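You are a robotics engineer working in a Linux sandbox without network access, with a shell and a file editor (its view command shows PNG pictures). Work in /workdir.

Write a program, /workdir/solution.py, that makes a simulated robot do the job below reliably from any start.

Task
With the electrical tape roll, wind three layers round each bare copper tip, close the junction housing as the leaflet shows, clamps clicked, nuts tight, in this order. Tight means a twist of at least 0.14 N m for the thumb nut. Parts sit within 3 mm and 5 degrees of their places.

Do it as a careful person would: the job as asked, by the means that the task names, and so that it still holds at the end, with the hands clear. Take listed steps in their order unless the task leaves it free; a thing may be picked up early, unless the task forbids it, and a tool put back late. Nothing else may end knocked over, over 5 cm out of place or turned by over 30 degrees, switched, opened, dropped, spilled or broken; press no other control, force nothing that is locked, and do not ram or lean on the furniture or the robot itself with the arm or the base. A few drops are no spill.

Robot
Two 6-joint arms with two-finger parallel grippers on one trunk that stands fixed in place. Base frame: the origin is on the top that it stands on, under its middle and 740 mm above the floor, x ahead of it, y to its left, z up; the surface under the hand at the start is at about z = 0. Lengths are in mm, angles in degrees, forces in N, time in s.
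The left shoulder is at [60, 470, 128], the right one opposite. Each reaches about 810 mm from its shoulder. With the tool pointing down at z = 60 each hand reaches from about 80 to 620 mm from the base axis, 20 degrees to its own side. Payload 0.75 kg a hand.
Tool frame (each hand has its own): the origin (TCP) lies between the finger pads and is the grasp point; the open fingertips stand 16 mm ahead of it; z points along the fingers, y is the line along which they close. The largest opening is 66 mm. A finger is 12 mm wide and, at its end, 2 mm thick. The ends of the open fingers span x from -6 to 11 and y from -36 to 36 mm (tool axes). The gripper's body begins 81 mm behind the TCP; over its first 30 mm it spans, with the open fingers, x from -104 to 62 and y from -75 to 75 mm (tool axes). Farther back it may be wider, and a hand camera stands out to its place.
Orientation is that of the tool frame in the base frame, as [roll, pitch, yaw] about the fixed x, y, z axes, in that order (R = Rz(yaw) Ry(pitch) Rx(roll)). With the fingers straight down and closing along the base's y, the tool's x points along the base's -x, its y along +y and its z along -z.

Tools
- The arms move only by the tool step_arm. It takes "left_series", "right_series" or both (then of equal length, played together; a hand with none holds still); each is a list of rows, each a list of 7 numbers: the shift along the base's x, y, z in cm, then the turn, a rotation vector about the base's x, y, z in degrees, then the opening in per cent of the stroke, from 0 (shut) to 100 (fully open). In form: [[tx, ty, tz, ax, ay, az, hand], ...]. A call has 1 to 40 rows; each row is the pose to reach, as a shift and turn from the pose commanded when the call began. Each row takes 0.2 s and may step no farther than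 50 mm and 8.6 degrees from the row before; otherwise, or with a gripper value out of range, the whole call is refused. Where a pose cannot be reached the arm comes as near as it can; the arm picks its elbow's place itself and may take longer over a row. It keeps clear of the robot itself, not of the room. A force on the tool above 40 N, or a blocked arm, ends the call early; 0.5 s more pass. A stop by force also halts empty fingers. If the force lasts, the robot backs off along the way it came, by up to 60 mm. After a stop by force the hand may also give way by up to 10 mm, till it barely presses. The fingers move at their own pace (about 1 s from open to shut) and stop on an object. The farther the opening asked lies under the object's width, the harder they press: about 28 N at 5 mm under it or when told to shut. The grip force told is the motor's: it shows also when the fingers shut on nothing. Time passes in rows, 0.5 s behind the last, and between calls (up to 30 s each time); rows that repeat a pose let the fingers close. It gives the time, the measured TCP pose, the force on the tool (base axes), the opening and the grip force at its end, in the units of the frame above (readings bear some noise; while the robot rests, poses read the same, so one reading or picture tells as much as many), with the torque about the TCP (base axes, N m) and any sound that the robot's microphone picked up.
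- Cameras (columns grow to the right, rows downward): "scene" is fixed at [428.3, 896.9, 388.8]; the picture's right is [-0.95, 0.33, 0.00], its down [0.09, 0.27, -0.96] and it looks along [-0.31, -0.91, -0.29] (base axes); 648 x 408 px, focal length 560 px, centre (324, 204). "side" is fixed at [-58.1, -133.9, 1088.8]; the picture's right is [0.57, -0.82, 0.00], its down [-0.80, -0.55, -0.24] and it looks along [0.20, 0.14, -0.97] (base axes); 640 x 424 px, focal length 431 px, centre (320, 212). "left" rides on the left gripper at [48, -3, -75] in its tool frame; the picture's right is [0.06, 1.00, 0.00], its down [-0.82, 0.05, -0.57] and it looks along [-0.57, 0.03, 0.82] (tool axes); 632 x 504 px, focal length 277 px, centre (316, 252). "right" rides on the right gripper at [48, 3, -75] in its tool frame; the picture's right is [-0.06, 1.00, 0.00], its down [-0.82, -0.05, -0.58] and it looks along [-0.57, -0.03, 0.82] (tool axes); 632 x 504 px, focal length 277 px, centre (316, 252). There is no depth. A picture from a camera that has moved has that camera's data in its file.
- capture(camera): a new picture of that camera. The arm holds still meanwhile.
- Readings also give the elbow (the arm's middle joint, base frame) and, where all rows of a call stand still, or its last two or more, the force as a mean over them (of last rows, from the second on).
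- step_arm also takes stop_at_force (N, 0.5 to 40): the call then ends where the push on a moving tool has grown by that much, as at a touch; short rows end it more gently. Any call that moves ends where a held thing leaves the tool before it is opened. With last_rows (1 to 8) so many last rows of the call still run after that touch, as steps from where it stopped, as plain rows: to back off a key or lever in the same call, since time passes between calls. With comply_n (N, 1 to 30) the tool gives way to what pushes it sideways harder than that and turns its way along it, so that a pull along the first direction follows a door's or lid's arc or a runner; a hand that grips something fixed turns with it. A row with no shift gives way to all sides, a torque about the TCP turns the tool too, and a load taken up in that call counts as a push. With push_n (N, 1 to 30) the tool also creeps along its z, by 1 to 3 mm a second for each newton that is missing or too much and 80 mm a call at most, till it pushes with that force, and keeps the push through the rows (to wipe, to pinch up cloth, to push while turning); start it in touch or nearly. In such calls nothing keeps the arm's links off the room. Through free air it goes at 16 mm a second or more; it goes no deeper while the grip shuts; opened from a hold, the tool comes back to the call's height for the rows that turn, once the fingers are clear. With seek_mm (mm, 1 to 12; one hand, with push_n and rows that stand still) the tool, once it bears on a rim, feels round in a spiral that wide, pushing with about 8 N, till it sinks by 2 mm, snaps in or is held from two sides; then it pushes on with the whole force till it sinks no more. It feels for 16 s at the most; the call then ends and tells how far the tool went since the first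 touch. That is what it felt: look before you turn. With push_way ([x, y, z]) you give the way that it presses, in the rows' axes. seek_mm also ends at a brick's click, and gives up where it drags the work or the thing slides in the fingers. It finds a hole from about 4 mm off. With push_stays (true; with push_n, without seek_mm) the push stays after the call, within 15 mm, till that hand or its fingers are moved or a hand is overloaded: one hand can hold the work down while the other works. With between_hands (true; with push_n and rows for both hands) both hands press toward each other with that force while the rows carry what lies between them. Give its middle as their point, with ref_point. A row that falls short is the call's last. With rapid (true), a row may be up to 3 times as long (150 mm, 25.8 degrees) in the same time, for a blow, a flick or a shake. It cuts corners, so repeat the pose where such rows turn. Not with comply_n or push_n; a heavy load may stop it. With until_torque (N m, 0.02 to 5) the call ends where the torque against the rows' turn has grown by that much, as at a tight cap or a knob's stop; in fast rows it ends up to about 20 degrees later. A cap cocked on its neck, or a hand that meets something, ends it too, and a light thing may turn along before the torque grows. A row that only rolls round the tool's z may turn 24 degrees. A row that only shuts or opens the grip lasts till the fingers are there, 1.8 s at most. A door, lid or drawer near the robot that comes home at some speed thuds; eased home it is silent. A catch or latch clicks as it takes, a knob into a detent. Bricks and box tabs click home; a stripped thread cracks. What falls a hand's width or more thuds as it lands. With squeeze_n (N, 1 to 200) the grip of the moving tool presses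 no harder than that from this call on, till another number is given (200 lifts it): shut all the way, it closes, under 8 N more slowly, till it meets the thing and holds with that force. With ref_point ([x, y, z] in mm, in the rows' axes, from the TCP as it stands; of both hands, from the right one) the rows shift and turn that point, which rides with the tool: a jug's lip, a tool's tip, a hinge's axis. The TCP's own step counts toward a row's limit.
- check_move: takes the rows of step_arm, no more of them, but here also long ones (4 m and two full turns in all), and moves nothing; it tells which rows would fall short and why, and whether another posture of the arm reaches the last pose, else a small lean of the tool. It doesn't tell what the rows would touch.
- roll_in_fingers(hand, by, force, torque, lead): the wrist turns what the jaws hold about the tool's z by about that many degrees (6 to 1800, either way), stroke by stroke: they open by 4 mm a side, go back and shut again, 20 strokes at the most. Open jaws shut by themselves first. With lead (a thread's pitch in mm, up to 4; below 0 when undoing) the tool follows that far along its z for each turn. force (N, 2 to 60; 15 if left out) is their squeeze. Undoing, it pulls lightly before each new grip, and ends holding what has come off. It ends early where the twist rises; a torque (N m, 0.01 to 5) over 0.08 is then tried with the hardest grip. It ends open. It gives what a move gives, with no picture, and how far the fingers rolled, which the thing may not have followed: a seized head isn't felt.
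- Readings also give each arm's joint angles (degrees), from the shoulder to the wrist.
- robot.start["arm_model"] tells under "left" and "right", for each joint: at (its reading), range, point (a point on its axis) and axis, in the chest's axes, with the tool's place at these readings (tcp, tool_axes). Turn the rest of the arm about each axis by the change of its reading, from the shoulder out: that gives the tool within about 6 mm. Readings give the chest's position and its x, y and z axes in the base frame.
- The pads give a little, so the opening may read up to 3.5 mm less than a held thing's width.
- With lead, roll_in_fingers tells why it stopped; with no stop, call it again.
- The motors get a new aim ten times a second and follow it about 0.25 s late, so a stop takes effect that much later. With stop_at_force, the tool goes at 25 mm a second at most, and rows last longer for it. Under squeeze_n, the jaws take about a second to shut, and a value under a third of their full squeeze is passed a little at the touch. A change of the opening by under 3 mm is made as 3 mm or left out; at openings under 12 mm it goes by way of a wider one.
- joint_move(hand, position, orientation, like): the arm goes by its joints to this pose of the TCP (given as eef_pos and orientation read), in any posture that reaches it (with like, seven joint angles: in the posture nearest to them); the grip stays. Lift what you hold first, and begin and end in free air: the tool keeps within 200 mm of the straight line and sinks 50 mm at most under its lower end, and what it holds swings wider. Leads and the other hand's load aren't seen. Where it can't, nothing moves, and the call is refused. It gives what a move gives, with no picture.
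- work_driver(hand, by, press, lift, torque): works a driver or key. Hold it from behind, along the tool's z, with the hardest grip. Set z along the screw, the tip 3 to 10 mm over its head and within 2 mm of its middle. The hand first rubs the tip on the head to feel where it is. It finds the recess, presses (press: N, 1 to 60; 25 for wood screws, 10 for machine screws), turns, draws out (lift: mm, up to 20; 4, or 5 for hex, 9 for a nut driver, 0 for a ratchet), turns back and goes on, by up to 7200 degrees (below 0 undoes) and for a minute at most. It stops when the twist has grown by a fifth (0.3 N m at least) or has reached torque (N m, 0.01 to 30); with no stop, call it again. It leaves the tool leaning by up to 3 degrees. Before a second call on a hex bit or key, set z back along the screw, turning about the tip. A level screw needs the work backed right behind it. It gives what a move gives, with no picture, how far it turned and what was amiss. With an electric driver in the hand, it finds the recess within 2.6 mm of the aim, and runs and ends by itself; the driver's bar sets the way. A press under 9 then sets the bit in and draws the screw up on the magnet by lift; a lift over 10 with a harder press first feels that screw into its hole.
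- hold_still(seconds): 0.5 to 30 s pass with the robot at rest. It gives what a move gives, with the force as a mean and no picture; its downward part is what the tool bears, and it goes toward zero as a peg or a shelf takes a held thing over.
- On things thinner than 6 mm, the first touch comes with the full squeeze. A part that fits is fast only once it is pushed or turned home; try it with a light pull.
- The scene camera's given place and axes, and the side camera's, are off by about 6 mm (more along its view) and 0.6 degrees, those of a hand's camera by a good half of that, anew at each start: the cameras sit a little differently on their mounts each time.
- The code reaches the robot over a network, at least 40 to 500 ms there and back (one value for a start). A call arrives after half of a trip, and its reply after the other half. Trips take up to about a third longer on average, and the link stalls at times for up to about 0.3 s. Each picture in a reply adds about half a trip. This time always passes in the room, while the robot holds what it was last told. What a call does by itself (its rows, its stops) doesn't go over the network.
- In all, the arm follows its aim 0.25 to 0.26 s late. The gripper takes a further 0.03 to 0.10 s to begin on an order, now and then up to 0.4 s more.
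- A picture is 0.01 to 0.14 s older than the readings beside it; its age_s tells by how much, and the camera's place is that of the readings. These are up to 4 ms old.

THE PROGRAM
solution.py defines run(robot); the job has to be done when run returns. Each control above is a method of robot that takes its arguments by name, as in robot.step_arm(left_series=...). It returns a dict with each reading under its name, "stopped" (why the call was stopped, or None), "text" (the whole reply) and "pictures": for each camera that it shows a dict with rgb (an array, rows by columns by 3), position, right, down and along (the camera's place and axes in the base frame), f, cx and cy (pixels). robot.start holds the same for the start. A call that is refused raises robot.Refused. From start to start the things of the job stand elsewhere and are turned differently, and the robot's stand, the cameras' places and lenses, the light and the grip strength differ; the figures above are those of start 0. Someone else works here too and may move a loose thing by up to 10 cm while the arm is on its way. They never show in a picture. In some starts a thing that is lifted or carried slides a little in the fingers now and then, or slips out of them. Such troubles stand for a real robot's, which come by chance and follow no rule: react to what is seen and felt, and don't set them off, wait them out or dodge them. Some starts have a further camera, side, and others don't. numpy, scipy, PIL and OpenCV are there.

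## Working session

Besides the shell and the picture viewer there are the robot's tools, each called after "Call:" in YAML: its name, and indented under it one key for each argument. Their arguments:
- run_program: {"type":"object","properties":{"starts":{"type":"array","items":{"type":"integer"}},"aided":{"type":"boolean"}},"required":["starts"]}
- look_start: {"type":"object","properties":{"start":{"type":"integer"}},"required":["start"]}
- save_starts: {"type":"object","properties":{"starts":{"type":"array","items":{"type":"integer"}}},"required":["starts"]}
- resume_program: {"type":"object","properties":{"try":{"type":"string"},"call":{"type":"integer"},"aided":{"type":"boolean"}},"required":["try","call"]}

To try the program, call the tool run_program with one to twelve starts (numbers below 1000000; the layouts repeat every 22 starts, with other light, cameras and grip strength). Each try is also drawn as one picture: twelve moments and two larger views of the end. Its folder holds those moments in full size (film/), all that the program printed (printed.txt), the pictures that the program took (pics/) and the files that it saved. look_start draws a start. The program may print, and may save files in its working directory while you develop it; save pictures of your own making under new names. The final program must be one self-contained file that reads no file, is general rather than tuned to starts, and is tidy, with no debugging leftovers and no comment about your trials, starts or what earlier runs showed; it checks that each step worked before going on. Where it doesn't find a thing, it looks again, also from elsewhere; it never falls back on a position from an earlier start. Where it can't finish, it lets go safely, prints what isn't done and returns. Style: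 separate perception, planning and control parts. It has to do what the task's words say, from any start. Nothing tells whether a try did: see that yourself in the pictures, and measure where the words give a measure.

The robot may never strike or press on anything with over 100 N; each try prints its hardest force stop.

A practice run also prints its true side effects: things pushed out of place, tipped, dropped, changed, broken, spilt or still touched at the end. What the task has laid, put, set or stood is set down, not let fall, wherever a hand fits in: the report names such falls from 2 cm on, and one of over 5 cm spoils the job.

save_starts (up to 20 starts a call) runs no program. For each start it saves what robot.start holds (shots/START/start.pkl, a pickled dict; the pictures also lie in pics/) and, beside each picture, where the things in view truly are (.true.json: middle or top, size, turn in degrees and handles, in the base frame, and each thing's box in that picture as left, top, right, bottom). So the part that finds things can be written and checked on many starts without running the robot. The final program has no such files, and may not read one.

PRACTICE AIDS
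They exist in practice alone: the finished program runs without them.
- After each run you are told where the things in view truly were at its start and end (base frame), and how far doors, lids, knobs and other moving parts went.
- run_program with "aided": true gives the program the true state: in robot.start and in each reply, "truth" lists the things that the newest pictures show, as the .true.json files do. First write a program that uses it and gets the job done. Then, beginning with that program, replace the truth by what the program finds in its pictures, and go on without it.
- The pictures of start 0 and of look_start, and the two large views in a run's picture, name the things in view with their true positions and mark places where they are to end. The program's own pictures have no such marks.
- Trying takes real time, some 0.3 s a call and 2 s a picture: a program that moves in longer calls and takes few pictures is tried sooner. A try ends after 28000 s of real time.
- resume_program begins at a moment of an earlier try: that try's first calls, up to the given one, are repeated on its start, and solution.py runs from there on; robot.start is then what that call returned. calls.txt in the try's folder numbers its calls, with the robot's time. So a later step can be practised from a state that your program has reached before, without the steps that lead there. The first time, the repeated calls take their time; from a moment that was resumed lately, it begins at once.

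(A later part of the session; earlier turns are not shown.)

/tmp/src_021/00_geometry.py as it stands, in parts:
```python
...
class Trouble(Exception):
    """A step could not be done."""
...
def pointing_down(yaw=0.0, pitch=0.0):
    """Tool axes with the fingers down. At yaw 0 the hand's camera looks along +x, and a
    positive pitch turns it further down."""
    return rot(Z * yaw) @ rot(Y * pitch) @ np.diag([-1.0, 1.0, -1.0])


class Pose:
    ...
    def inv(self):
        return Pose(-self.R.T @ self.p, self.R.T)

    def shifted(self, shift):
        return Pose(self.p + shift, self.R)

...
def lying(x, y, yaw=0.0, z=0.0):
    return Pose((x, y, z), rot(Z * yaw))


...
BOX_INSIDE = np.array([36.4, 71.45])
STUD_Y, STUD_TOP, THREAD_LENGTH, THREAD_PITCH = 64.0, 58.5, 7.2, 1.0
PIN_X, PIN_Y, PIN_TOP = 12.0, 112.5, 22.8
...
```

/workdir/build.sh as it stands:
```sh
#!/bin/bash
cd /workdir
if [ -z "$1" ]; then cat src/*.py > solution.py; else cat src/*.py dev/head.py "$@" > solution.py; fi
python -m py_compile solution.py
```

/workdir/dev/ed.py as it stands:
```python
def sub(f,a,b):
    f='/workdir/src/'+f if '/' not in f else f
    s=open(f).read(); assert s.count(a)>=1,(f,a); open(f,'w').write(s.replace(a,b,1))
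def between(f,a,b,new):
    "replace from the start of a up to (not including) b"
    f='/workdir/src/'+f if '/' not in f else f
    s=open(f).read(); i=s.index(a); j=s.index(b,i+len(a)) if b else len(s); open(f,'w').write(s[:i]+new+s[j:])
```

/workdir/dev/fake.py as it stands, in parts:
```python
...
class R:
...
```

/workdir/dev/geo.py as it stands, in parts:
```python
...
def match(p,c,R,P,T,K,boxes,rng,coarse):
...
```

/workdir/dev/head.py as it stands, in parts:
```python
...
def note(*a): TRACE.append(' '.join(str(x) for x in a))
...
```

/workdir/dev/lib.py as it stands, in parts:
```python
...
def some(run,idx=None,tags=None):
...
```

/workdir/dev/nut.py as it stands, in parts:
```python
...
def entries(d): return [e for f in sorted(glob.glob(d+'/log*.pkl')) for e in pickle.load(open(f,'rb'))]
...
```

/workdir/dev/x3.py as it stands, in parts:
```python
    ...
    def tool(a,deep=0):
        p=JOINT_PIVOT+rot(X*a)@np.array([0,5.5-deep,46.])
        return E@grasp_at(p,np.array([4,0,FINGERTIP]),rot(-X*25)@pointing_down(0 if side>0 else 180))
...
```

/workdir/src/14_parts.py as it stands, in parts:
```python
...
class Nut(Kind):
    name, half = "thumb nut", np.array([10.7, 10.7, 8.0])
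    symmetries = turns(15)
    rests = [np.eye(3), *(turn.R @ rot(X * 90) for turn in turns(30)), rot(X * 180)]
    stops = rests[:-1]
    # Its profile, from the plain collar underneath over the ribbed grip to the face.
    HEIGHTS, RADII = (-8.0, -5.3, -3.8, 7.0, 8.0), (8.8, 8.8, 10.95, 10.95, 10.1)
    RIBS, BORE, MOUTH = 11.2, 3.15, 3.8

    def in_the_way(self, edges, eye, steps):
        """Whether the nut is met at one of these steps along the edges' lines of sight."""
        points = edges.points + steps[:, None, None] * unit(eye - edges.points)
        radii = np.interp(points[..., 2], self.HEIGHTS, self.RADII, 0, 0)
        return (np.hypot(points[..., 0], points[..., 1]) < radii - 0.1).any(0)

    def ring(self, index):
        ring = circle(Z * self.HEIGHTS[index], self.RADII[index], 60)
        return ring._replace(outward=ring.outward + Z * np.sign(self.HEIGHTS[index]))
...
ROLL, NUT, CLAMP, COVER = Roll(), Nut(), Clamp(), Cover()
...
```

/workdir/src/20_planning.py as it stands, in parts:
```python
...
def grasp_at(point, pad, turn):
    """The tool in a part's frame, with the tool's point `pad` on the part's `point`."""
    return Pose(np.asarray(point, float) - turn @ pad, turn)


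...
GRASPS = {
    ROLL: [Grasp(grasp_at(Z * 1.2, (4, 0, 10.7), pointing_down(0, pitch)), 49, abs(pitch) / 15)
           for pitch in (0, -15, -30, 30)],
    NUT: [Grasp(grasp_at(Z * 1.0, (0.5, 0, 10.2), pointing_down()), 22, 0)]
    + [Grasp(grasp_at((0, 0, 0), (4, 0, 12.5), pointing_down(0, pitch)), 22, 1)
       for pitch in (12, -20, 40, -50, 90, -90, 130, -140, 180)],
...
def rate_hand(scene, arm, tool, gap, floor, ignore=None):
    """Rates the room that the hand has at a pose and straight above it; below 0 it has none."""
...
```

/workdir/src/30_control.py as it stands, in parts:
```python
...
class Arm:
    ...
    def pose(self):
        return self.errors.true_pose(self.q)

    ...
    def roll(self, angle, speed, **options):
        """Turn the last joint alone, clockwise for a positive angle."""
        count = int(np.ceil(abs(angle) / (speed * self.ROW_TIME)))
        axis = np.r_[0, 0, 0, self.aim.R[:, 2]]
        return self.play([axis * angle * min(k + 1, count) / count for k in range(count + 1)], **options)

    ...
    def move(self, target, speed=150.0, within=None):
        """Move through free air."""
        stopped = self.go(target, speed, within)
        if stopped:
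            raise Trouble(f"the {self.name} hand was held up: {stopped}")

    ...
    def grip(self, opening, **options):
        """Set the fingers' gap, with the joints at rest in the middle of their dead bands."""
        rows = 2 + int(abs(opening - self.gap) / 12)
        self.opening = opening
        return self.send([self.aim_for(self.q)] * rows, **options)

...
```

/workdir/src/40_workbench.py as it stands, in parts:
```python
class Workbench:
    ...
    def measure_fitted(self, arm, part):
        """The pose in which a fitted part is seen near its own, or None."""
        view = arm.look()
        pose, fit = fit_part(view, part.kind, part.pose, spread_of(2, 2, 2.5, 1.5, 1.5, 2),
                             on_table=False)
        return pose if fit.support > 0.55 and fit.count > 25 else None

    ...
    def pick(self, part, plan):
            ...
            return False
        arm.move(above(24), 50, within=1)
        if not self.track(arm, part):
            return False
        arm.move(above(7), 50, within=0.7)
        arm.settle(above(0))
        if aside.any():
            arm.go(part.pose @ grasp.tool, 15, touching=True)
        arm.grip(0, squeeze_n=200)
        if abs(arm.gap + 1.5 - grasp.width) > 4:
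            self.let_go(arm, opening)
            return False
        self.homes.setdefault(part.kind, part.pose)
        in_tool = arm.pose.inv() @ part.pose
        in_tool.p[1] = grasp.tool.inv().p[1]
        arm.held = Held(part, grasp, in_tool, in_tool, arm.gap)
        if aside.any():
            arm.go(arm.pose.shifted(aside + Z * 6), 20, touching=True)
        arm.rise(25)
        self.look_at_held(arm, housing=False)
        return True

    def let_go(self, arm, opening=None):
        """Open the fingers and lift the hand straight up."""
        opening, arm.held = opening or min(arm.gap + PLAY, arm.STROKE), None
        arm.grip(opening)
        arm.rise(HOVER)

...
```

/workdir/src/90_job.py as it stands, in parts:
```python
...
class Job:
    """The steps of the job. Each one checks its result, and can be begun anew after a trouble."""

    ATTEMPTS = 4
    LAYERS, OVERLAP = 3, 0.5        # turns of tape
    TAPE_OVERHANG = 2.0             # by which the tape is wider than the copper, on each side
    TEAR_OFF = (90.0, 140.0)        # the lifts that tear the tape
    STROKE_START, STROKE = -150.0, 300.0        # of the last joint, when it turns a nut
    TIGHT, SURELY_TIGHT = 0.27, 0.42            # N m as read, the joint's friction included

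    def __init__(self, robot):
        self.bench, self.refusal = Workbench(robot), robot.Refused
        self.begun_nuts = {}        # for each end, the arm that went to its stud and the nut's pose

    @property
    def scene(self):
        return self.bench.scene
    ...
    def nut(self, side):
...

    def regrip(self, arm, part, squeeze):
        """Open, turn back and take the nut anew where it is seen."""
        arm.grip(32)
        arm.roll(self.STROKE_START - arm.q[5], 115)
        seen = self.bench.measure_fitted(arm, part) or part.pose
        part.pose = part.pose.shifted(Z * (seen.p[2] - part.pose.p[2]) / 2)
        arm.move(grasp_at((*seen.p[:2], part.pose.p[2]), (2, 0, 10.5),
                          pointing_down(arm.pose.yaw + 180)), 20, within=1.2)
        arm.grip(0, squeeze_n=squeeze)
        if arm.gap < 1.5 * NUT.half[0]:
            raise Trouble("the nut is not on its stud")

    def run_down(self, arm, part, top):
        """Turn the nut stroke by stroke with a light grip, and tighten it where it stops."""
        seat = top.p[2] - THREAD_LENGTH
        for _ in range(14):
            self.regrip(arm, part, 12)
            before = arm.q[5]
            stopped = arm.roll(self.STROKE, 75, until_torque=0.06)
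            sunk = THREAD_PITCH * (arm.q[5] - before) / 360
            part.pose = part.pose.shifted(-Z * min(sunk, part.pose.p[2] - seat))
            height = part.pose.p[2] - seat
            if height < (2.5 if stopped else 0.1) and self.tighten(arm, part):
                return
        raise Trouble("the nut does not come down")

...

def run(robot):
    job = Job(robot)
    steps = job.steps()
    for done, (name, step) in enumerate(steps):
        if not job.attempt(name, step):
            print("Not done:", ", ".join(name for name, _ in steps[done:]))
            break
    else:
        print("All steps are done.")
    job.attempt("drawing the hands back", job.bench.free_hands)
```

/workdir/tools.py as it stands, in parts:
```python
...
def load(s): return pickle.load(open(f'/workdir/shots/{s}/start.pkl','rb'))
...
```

```bash
cd /workdir && cat dev/nut.py; cat > /tmp/t2.py <<'EOF'
import pickle,numpy as np,glob,re
for d in sorted(glob.glob('/workdir/runs/02[03]_*')):
    try: C=pickle.load(open(d+'/calls.pkl','rb'))
    except Exception: continue
    T=open(d+'/trace.txt').read().split('\n')
    by={}
    for i,c in enumerate(C): by[(c[1],c[0][0])]=i
    o=[]
    for l in T:
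        m=re.match(r'  \. ([\d.]+) (\w) roll<(start_thread|run_down|tighten)',l)
        if m:
            i=by[(float(m[1]),m[2])];j=i-1
            while C[j][0]!=C[i][0]: j-=1
            dq=C[i][2][5]-C[j][2][5]
            if m[3]=='tighten' and o and o[-1][0]=='t': o[-1][1]+=dq;o[-1][3]=C[i][5]
            else: o.append([m[3][0],dq,C[j][5],C[i][5]])
        if l.startswith('TIGHTEN True'):
            print(d[-11:],'%5.0f'%sum(x[1] for x in o),' '.join('%s%.0f(%.1f%s)'%(x[0],x[1],x[2],'' if abs(x[3]-x[2])<.15 else '>%.1f'%x[3]) for x in o));o=[]
EOF
python /tmp/t2.py
```

```text
exec(open('/workdir/dev/lib.py').read())
import os
np.set_printoptions(precision=1)
def entries(d): return [e for f in sorted(glob.glob(d+'/log*.pkl')) for e in pickle.load(open(f,'rb'))]
def true_in_mine(e,name,near):
    T=e['truth'];h=[t for t in T if 'housing' in t['name']]
    if h: true_in_mine.h=h[0]['centre']
    H=Pose(*e['H'])
    c=[(H(np.array(t['centre'])-(*true_in_mine.h[:2],0)),t) for t in T if name in t['name']]
    c=[x for x in c if np.linalg.norm(x[0]-near)<15]
    return c[0] if c else (None,None)
if __name__=='__main__':
  for d in sorted(glob.glob('/workdir/runs/%s*'%sys.argv[1])):
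    print('==',d[-11:]);ecc=[]
    for i,e in enumerate(entries(d)):
        tool=Pose(*e['tool']);cam=tool@Pose(*e['mount'])
        true_in_mine(e,'nut',np.zeros(3))
        fits=[tool.inv()(cam(p[1])) for p in e['parts'] if 'nut' in p[0]]
        held=e['held'] and 'nut' in e['held'][0]
        if not(held or fits): continue
        p,t=true_in_mine(e,'nut',tool(e['held'][1][0] if held else fits[0]))
        if p is None: print(i,'none');continue
        if e['tag']=='ecc':
            ecc.append((tool.R,p))
            if len(ecc)==5:
                A=np.vstack([np.c_[np.eye(2),R[:2,:2]] for R,_ in ecc]);b=np.concatenate([p[:2] for _,p in ecc]);s=np.linalg.lstsq(A,b,rcond=None)[0]
                print('   ECC',s[2:],'tilt',t['tilt']);ecc=[]
            continue
        print(i,e['hand'][0],(e['tag'] if e['tag'] in('before','after') else e['by'])[-14:].ljust(14),'true',tool.inv()(p),t['tilt'],'taken',held and e['held'][1][0],'fit',*fits[:1], *( ['stud',np.abs(Pose(*e['H']).inv()(p))-(0,64,66.5)] if e['tag'] in('before','after') else []))
023_start33  2123 s299(19.5) r299(21.5>20.0) r300(21.5>20.0) r300(21.5) r300(20.8>20.0) r300(21.5>20.0) r299(21.5>20.0) r-0(20.5) t26(20.8>19.8)
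023_start33  2279 s300(19.5) r299(21.5>20.0) r300(21.5>20.0) r299(21.5>20.0) r299(21.5>20.0) r299(21.5) r300(21.2>20.0) r-0(19.2>19.0) t74(19.5) r-0(21.0>20.8) t71(21.0>0.0) r-0(20.8>20.5) r-0(20.5>20.2) t38(20.8>19.8)
023_start60  1814 s300(19.6) r299(21.3>20.0) r300(21.3>20.0) r300(21.3) r300(21.3>20.0) r299(21.3>20.0) r-0(20.5>20.2) t17(19.8)
023_start60  1824 s300(19.6) r300(21.3>20.0) r300(21.3>20.0) r300(21.3>20.0) r300(21.3>20.0) r300(21.3>21.1) r-0(20.0) t26(20.7>19.8)
023_start66  2116 s300(19.7) r300(21.5>20.0) r300(21.5>20.0) r300(21.5>20.0) r299(21.5) r299(21.2>20.0) r299(21.5>20.0) r-0(20.0) r-0(21.5>21.2) r-0(21.2) r-0(21.2) r-0(20.9>20.6) r-0(21.2>20.9) r0(21.5>21.2) r-0(18.8>18.6) r-0(21.2>20.9) r-0(20.3) r-0(21.5>21.2) r-0(21.5>21.2) r-0(21.2>20.9) t23(20.9>19.7)
023_start66  2106 s300(20.9) r299(21.5>20.0) r300(21.2>20.0) r299(21.5>20.9) r300(21.5>20.0) r300(21.5>21.2) r300(21.5>21.2) r-0(20.0) t8(20.3)
023_start67  2141 s299(20.9) r300(21.4>20.0) r300(21.4) r300(21.4>20.2) r300(21.4>20.0) r300(21.4) r299(21.2>20.0) r-0(20.2>20.0) t44(20.8>19.8)
023_start67  2120 s299(19.5) r300(21.4) r299(21.2>20.2) r300(21.4>21.2) r299(21.4>20.0) r300(21.4>20.8) r299(21.6>20.0) r-0(20.2>20.0) t23(20.4>19.6)
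023_start68  2105 s300(19.4>19.8) r300(21.6) r300(21.2>20.2) r299(21.2>20.2) r300(21.2>20.2) r300(21.2) r299(21.2>20.2) r-0(20.5>20.2) t8(19.8)
023_start68  2115 s299(19.4) r300(21.6) r300(20.9>20.2) r300(21.2>20.2) r300(21.2) r300(21.6>20.2) r300(21.2>20.2) r-0(20.2) t17(20.2>19.4)
023_start69  1826 s300(20.9) r299(20.2) r300(21.2>20.2) r300(21.2) r299(21.2>20.2) r299(21.2>20.2) r-0(20.2) t29(20.9>19.8)
023_start69  2125 s299(19.4) r300(21.2>20.9) r300(21.6>20.2) r300(21.2>20.2) r299(21.2) r299(21.2>20.2) r300(21.2>20.2) r-0(21.6) t29(20.5>19.8)
023_start70  1822 s299(20.4>19.4) r299(21.3>20.0) r299(21.4>20.0) r300(21.4>20.0) r300(21.5>21.2) r300(21.4>19.9) r-0(20.2>20.0) t26(21.0>19.6)
023_start70  2119 s300(19.5) r300(21.4>20.0) r300(21.4) r300(21.4>20.1) r299(21.4>21.1) r300(21.5>20.0) r299(21.4>20.0) r-0(20.2) t23(20.6>19.6)
023_start71  2120 s300(20.8>19.4) r300(21.5) r300(20.4>20.0) r300(21.4) r300(21.4>20.0) r300(21.4>20.0) r300(21.5) r-0(20.2) t23(20.6>19.8)
023_start71  1817 s0(5.3) s300(19.6) r299(21.5>20.0) r299(21.4>20.0) r299(21.5>20.0) r300(21.5>20.0) r300(21.4>20.0) r-0(20.2) t19(19.6>19.8)
023_start72  1823 s299(20.3>19.7) r300(21.3>20.0) r299(21.3>19.8) r299(21.4>19.8) r299(21.4>19.8) r300(21.4>21.1) r-0(20.2) t26(21.0>19.8)
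023_start72  2128 s299(19.5) r299(21.3>20.0) r299(21.4>21.0) r300(21.4>19.8) r299(21.4) r299(21.4>19.8) r300(21.4>19.8) r-0(20.6) t32(20.6)
023_start73  2107 s300(19.5) r299(21.4>19.8) r300(21.4>20.0) r300(21.4) r299(21.1>20.0) r299(21.3>20.0) r299(21.4>21.0) r-0(20.3) t11(19.5>19.7)
023_start73  2135 s300(20.8>19.5) r300(21.3>20.0) r300(21.4) r300(21.1>19.8) r300(21.3>19.8) r300(21.4>19.8) r299(21.4>19.8) r-0(20.3) t38(21.0>19.8)
```

```bash
cd /workdir && python dev/nut.py 023_start71 | cut -c1-130; python dev/nut.py 023_start33 | tail -22 | cut -c1-130
```

```text
== 023_start71
2 none
3 none
4 none
5 none
6 none
7 none
8 none
9 none
11 none
66 none
67 none
70 none
87 none
88 none
96 none
102 none
103 r d_nearby<fetch true [ 28.3 -46.7  51.1] 0 taken None fit [ 29.6 -47.5  50.6]
104 r track<pick     true [ 1.1  0.7 55.2] 0 taken None fit [ 1.7 -0.6 54.5]
105 r track<pick     true [ 0.1  1.5 35.4] 0 taken None fit [ 0.7  0.1 34.9]
106 r k_at_held<pick true [-0.6  1.2 11.1] 0 taken [-0.2  0.  10.6] fit [-0.1 -0.  10.2]
107 r d<start_thread true [-0.4  0.1 11.2] 0 taken [-0.2  0.  10.6] fit [-0.4 -0.1 10.7]
108 r _at_held<align true [-0.1  0.6 10.3] 1 taken [-0.2  0.  10.6] fit [-0.2 -0.1 10.5]
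109 r _fitted<regrip true [ 0.7  1.  11.4] 0 taken None fit [ 0.9  0.7 10.7]
110 r _fitted<regrip true [-0.6 -0.3 12.2] 0 taken None fit [-0.3 -0.6 11.1]
111 r _fitted<regrip true [ 0.5  0.1 12.1] 0 taken None fit [ 0.5 -0.2 11. ]
112 r _fitted<regrip true [ 0.3  0.3 12.4] 0 taken None fit [ 0.3  0.1 12.3]
113 r _fitted<regrip true [ 1.6 -1.5 13.5] 0 taken None fit [ 1.4 -1.4 12.9]
114 r _fitted<regrip true [ 1.1 -0.1 13. ] 0 taken None fit [ 1.1 -0.4 12.4]
115 r _fitted<regrip true [-0.   0.5 12.2] 0 taken None fit [-0.1  0.4 11.2]
116 r _fitted<regrip true [ 1.5  2.2 11.3] 0 taken None fit [ 1.6  1.8 10.8]
117 r fitted<confirm true [ 3.1 -0.4 52.5] 0 taken None fit [ 2.8 -0.7 52.7]
118 r track<pick     true [-14.8   0.7  50.4] 0 taken None fit [-13.1  -0.3  50.8]
119 r track<pick     true [-5.4  1.2 36.6] 0 taken None fit [-3.8  0.2 36.9]
120 r k_at_held<pick true [ 2.9  1.3 13. ] 1 taken [ 4.3  0.  13.5] fit [ 4.3  0.1 13.4]
121 r _held<set_down true [ 4.2  1.9 15.4] 1 taken [ 4.3  0.  13.5] fit [ 5.2  0.  13.8]
122 r track<pick     true [ 3.6  1.7 54.4] 0 taken None fit [ 2.4  0.9 53.8]
123 r track<pick     true [ 1.7 -0.  36. ] 0 taken None fit [ 0.7 -1.1 34.9]
124 r k_at_held<pick true [ 3.   0.4 11.8] 1 taken [ 2.1  0.  10.6] fit [ 1.9  0.1 10.6]
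125 r d<start_thread true [ 1.9 -0.2 11.4] 1 taken [ 2.1  0.  10.6] fit [ 1.8 -0.  10.7]
126 r _at_held<align true [ 2.6 -0.5 11.6] 1 taken [ 2.1  0.  10.6] fit [ 1.8 -0.1 10.8]
130 l eep<look_again true [-296.7  -53.   191.8] 0 taken None fit [-297.6  -53.2  192.5]
131 none
132 l eep<look_again true [-65.8 -53.4 193.4] 0 taken None fit [-66.3 -53.3 194.5]
133 none
134 none
135 none
136 r eep<look_again true [-115.9   32.3  188.7] 0 taken None fit [-117.4   33.3  189.9]
137 none
138 none
140 none
141 r track<pick     true [ 2.  -1.9 51.9] 0 taken None fit [ 1.4 -1.6 51.2]
142 r track<pick     true [ 0.7  0.4 35.6] 0 taken None fit [ 0.6  0.5 34.2]
143 r k_at_held<pick true [-0.1 -0.2 12.5] 0 taken [ 0.3  0.  11.7] fit [ 0.3  0.  11.8]
144 r d<start_thread true [ 0.7  0.3 13.3] 1 taken [ 0.3  0.  11.7] fit [ 0.1 -0.  12.1]
145 r _at_held<align true [ 0.8 -0.5 12.6] 1 taken [ 0.3  0.  11.7] fit [ 0.3 -0.1 12.1]
146 r _fitted<regrip true [ 1.3  0.7 13.4] 0 taken None fit [ 0.7  0.7 12.5]
147 r _fitted<regrip true [ 0.2  0.7 12.6] 0 taken None fit [-0.6  0.6 11.9]
148 r _fitted<regrip true [ 0.9  0.6 12.8] 0 taken None fit [ 0.4  0.7 11.8]
149 r _fitted<regrip true [ 1.1  0.4 11. ] 0 taken None fit [ 0.4  0.4 10.8]
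150 r _fitted<regrip true [ 1.1  0.6 11.7] 0 taken None fit [ 0.5  0.3 11.4]
151 r _fitted<regrip true [ 1.4  0.7 12. ] 0 taken None fit [ 0.7  0.4 11.7]
152 r _fitted<regrip true [ 0.9 -0.2 11.7] 0 taken None fit [ 0.2  0.  11. ]
153 r fitted<confirm true [ 0.  -1.6 52.7] 0 taken None fit [-0.6 -1.2 52.4]
121 l _fitted<regrip true [0.1 1.8 8.4] 0 taken None fit [0.7 1.7 7.8]
122 l _fitted<regrip true [0.8 1.6 8.8] 0 taken None fit [1.6 1.6 8.1]
123 l _fitted<regrip true [ 1.2  1.7 11.6] 0 taken None fit [ 1.9  1.8 10.6]
124 l _fitted<regrip true [-0.1  1.5 11.3] 0 taken None fit [ 0.6  1.5 10.4]
125 l _fitted<regrip true [ 2.2 -5.4 14.9] 0 taken None fit [ 2.9 -5.3 13.7]
126 l _fitted<regrip true [-0.4  0.2  9.7] 0 taken None fit [0.3 0.2 8.9]
127 l _fitted<regrip true [ 3.   1.9 12.7] 0 taken None fit [ 3.7  2.  11.9]
128 l _fitted<regrip true [-14.8 -14.2  15. ] 0 taken None fit [-14.  -14.4  14.5]
129 none
131 l eep<look_again true [-315.6  -47.4  185.4] 0 taken None fit [-318.4  -48.2  186.2]
132 l eep<look_again true [-197.7  -50.3  188.8] 0 taken None fit [-199.2  -50.8  189.6]
133 l eep<look_again true [-76.6 -50.4 189.7] 0 taken None fit [-76.7 -50.7 190.7]
134 none
137 r eep<look_again true [-313.    48.2  189.5] 0 taken None fit [-315.2   48.4  190.1]
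138 r eep<look_again true [-194.9   51.2  190.6] 0 taken None fit [-195.7   51.5  191.3]
139 r eep<look_again true [-74.8  51.  192. ] 0 taken None fit [-75.1  51.  192.9]
140 none
142 l ed<nut_on_stud true [-1.2  0.6 41.5] 0 taken None fit [-0.4  0.6 40.8]
143 l _fitted<regrip true [-1.3  0.9 41.8] 0 taken None fit [-0.6  1.  41.2]
144 l _fitted<regrip true [ 3.9  2.1 11.5] 0 taken None fit [ 4.7  2.2 10.4]
145 l _fitted<regrip true [-0.8  0.7 12.4] 0 taken None fit [-0.3  0.8 11.7]
146 l fitted<confirm true [ 5.6  2.7 53.4] 0 taken None fit [ 5.8  2.7 53. ]
```

```bash
cd /workdir && cat > /tmp/t3.py <<'EOF'
import sys
sys.argv=['x']
s=open('/workdir/dev/nut.py').read();exec(s[:s.index("if __name__")])
E=entries('/workdir/runs/023_start71')
for i in (108,125,126,141,145):
    e=E[i];H=Pose(*e['H']);tool=Pose(*e['tool'])
    print(i,'tool in H',H.inv()(tool.p),'axis',np.round(tool.R[:,2],3).tolist(),'yaw',tool.yaw,[ (t['centre'],t['tilt'],t['yaw']) for t in e['truth'] if 'nut' in t['name']])
ims=[v.rgb for v in some('023_start71',(124,126,141,145))]
cv2.imwrite('/tmp/a.png',np.vstack([np.hstack(ims[:2]),np.hstack(ims[2:])])[...,::-1])
C=pickle.load(open('runs/023_start71/calls.pkl','rb'))
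for c in C:
    if 1146<c[1]<1161 and c[0]=='right': print(c[1],np.round(c[2],2).tolist(),c[3],c[4].tolist(),c[5])
EOF
python /tmp/t3.py
```

```text
108 tool in H [ 0.7 64.6 86.3] axis [-0.009, -0.004, -1.0] yaw 46.14639347149585 [([81.0, -343.0, 8.0], 0, 135.0), ([181.0, -36.0, 76.0], 1, -83.0)]
125 tool in H [ -0.1 -64.3 112.4] axis [-0.012, -0.011, -1.0] yaw 40.586476278568945 [([181.0, -163.0, 101.0], 1, -43.0), ([180.0, -36.0, 60.0], 0, -45.0)]
126 tool in H [ -1.5 -64.8  83.6] axis [-0.013, -0.019, -1.0] yaw 40.69539619744474 [([180.0, -163.0, 72.0], 1, -43.0), ([180.0, -36.0, 60.0], 0, -45.0)]
141 tool in H [ 16.8 -40.4 111.9] axis [-0.002, -0.0, -1.0] yaw -77.52767314278312 [([199.0, -142.0, 60.0], 0, -156.0), ([180.0, -36.0, 60.0], 0, -45.0)]
145 tool in H [  0.8 -63.8  84.6] axis [-0.008, -0.01, -1.0] yaw 40.80672739639608 [([181.0, -163.0, 72.0], 1, -42.0), ([180.0, -36.0, 60.0], 0, -45.0)]
1147.1 [67.0, 12.29, 106.43, 4.28, 62.7, -153.44] [-0.2  0.2  2.3] [-0.1, 0.03, 0.0] 20.8
1148.1 [66.89, 12.25, 106.35, 4.27, 63.27, -153.53] [ 0.6  0.4 -3.3] [0.07, 0.02, 0.03] 20.8
1149.2 [66.86, 12.3, 106.36, 4.33, 62.61, -153.41] [-0.4 -1.5 -0.7] [-0.03, 0.03, 0.08] 20.8
1150.7 [66.86, 12.56, 106.64, 4.11, 62.06, -153.14] [0.7 0.  2.2] [-0.05, 0.03, -0.01] 20.8
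1152.3 [66.73, 12.92, 106.7, 4.27, 61.71, -153.47] [-1.3 -3.3 12.1] [-0.23, -0.07, -0.03] 18.8
1158.1 [66.63, 13.57, 106.83, 4.19, 61.52, 145.66] [ 2.2 -1.1  5.2] [-0.09, 0.03, 0.23] 5.3
1159.0 [66.63, 13.58, 106.81, 4.19, 61.51, 145.76] [-0.7 -2.   1.3] [0.05, -0.1, 0.04] 5.3
1160.2 [66.64, 13.55, 106.81, 4.29, 61.59, 145.82] [-1. -2.  2.] [0.12, -0.13, -0.01] 19.1
```

View /tmp/a.png

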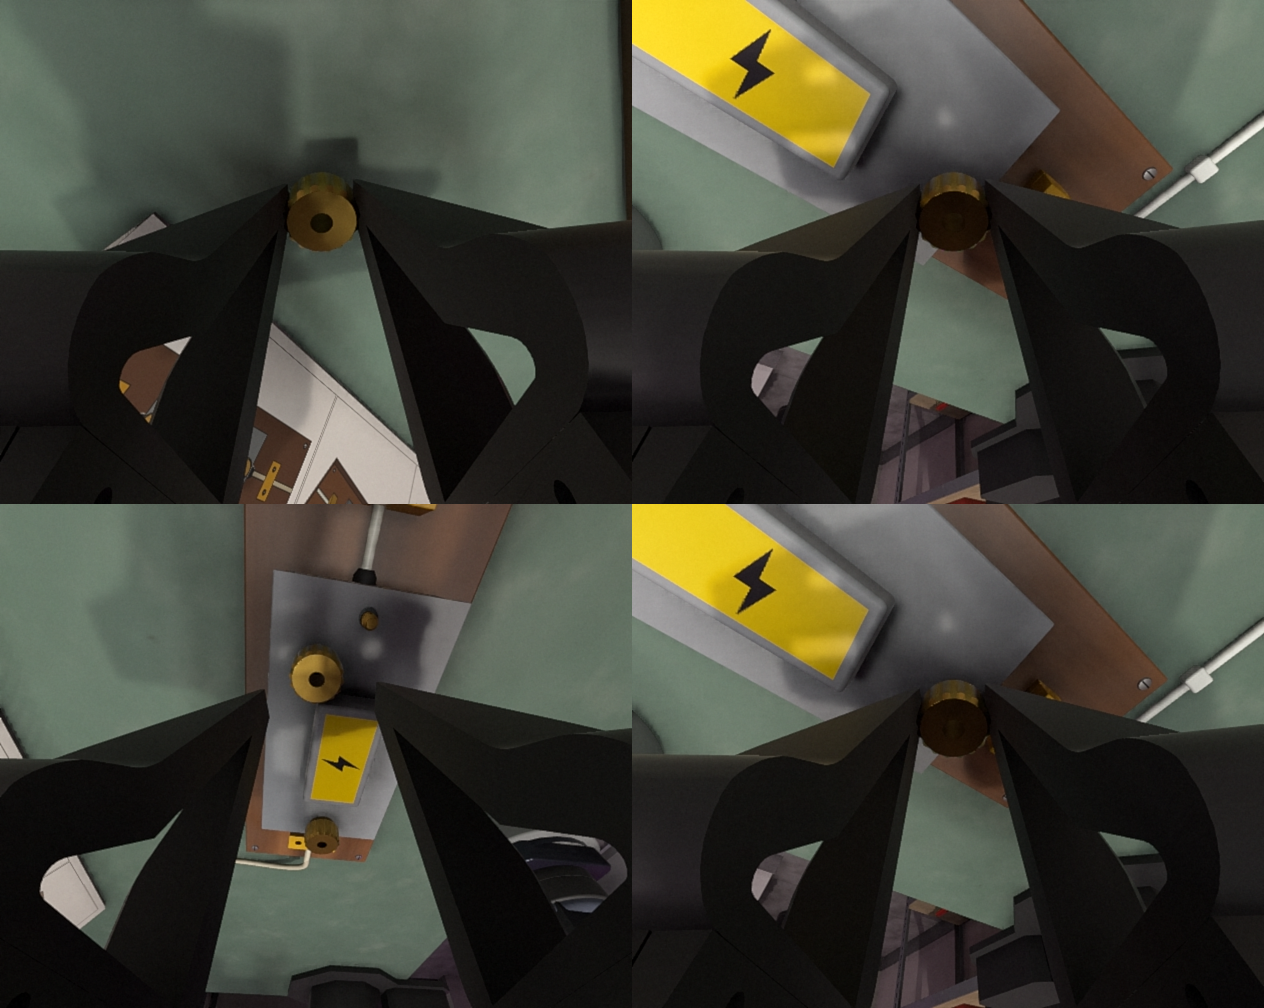

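```bash
cd /workdir && cat > /tmp/e4.py <<'EOF'
exec(open('/workdir/dev/ed.py').read())
sub('00_geometry.py','64.0, 58.5, 7.2, 1.0','64.0, 58.5, 6.5, 1.0')
sub('14_parts.py','''    RIBS, BORE, MOUTH = 11.2, 3.15, 3.8
''','''    RIBS, BORE, MOUTH = 11.2, 3.15, 3.8
    FLATS, FLATS_GAP = 45.0, 20.1       # the angle between flats, and the widest gap read on them
''')
sub('30_control.py','count = int(np.ceil(abs(angle) / (speed * self.ROW_TIME)))','count = max(1, int(np.ceil(abs(angle) / (speed * self.ROW_TIME))))')
sub('40_workbench.py','''        arm.grip(0, squeeze_n=200)
        if abs''','''        arm.grip(0, squeeze_n=200)
        if grasp is GRASPS[NUT][0] and arm.gap > NUT.FLATS_GAP:
            arm.grip(NUT.FLATS_GAP + 10)
            arm.roll(-np.sign(arm.q[5]) * NUT.FLATS / 2, 60)
            arm.grip(0)
        if abs''')
J='90_job.py'
sub(J,'-150.0, 300.0 ','-155.0, 315.0 ')
sub(J,'0.27, 0.42 ','0.30, 0.42 ')
between(J,'    def regrip(','\n\ndef run(robot)','''    def regrip(self, arm, part, pad, squeeze):
        """Open, turn back to other flats and take the nut where it is seen, at this x of the pads."""
        arm.grip(32)
        arm.roll(-NUT.FLATS * ((arm.q[5] - self.STROKE_START + 5) // NUT.FLATS), 115)
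        seen = self.bench.measure_fitted(arm, part) or part.pose
        part.pose = part.pose.shifted(Z * (seen.p[2] - part.pose.p[2]) / 2)
        arm.move(grasp_at((*seen.p[:2], part.pose.p[2]), (pad, 0, 10.5),
                          pointing_down(arm.pose.yaw + 180)), 20, within=1.2)
        arm.grip(0, squeeze_n=squeeze)

    @staticmethod
    def turn_nut(arm, angle, speed, **options):
        stopped = arm.roll(angle, speed, **options)
        if arm.gap < 1.5 * NUT.half[0]:
            raise Trouble("the fingers have lost the nut")
        return stopped

    def run_down(self, arm, part, top):
        """Turn the nut stroke by stroke with a light grip, and tighten it where it stops."""
        seat = top.p[2] - THREAD_LENGTH
        for stroke in range(12):
            self.regrip(arm, part, 2, 12)
            before = arm.q[5]
            stopped = self.turn_nut(arm, self.STROKE_START + self.STROKE - before, 75,
                                    until_torque=0.06)
            sunk = THREAD_PITCH * (arm.q[5] - before) / 360
            part.pose = part.pose.shifted(-Z * min(sunk, part.pose.p[2] - seat))
            overdue = stroke * THREAD_PITCH * self.STROKE / 360 > THREAD_LENGTH - 1
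            if (stopped or overdue) and self.tighten(arm, part):
                return
        raise Trouble("the nut does not come down")

    def tighten(self, arm, part):
        """Turn the nut on in small steps with the hardest grip, until the twist is high or the
        nut's corners force the jaws open. Returns whether that came about."""
        self.regrip(arm, part, 3.5, 200)
        narrowest, hardest = arm.gap, 0.0
        for step in range(40):
            self.turn_nut(arm, 3, 15)
            twist = -arm.moment @ arm.reading.R[:, 2]
            narrowest, hardest = min(narrowest, arm.gap), max(hardest, twist)
            forced_open = arm.gap > narrowest + 0.45
            if hardest > (self.TIGHT if forced_open else self.SURELY_TIGHT):
                return True
            if step > 20 and twist < self.TIGHT / 2:
                break
        return False
''')
EOF
python /tmp/e4.py; grep -n "THREAD_LENGTH" src/*.py; sed -i 's/self.regrip(arm, part, 12)/self.regrip(arm, part, 2, 12)/' dev/x12.py; grep -n "gap" dev/fake.py | head
```

```text
src/00_geometry.py:151:STUD_Y, STUD_TOP, THREAD_LENGTH, THREAD_PITCH = 64.0, 58.5, 6.5, 1.0
src/90_job.py:188:        part.pose = top.shifted(-Z * THREAD_LENGTH)
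src/90_job.py:193:        part = Part(NUT, top.shifted(-Z * THREAD_LENGTH / 2))
src/90_job.py:235:        seat = top.p[2] - THREAD_LENGTH
src/90_job.py:243:            overdue = stroke * THREAD_PITCH * self.STROKE / 360 > THREAD_LENGTH - 1
26:        g=rows[-1,6]*.661;k=h+'_finger_gap'
```

```bash
cd /workdir && cat > /tmp/e5.py <<'EOF'
exec(open('/workdir/dev/ed.py').read())
sub('40_workbench.py','''            arm.grip(NUT.FLATS_GAP + 10)
            arm.roll(-np.sign(arm.q[5]) * NUT.FLATS / 2, 60)
            arm.grip(0)
''','''            self.grip_flats(arm, part)
''')
sub('40_workbench.py','''    def let_go(self''','''    def grip_flats(self, arm, nut):
        """Change the grip on a standing nut from its corners, where it may tip over, to its flats."""
        opening, floor = arm.gap + 10, nut.pose.p[2] - NUT.half[2]
        turn = max((-NUT.FLATS / 2, NUT.FLATS / 2), key=lambda angle: rate_hand(
            self.scene, arm, arm.pose @ lying(0, 0, angle), opening, floor, nut))
        arm.grip(opening)
        arm.roll(turn, 60)
        arm.grip(0)
        nut.pose = nut.pose @ lying(0, 0, -turn)

    def let_go(self''')
sub('40_workbench.py','where it may tip over, to its flats."""','where it may roll off, to its flats."""')
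EOF
python /tmp/e5.py; cat > dev/x13.py <<'EOF'
_tighten=Job.tighten
def tighten(self,arm,part):
    q=len(CALLS);r=_tighten(self,arm,part)
    note('TIGHTEN',r,'z',part.pose.p[2].round(1),[(round(float(c[4][2]),2),c[5]) for c in CALLS[q:]][-9:]);return r
Job.tighten=tighten
WANT=(0,4,5,8,9,10)
EOF
sed -n '1,5p' dev/x13.py > dev/x0.py; ./build.sh dev/x13.py; timeout 550 python dev/fake.py 7 2>&1 | tail -3
```

```text
  _P(open('cp_%s.pkl'%name,'wb')).dump(JOB[0].__dict__)
All steps are done.
calls 142 clock 288.59999999999985
```

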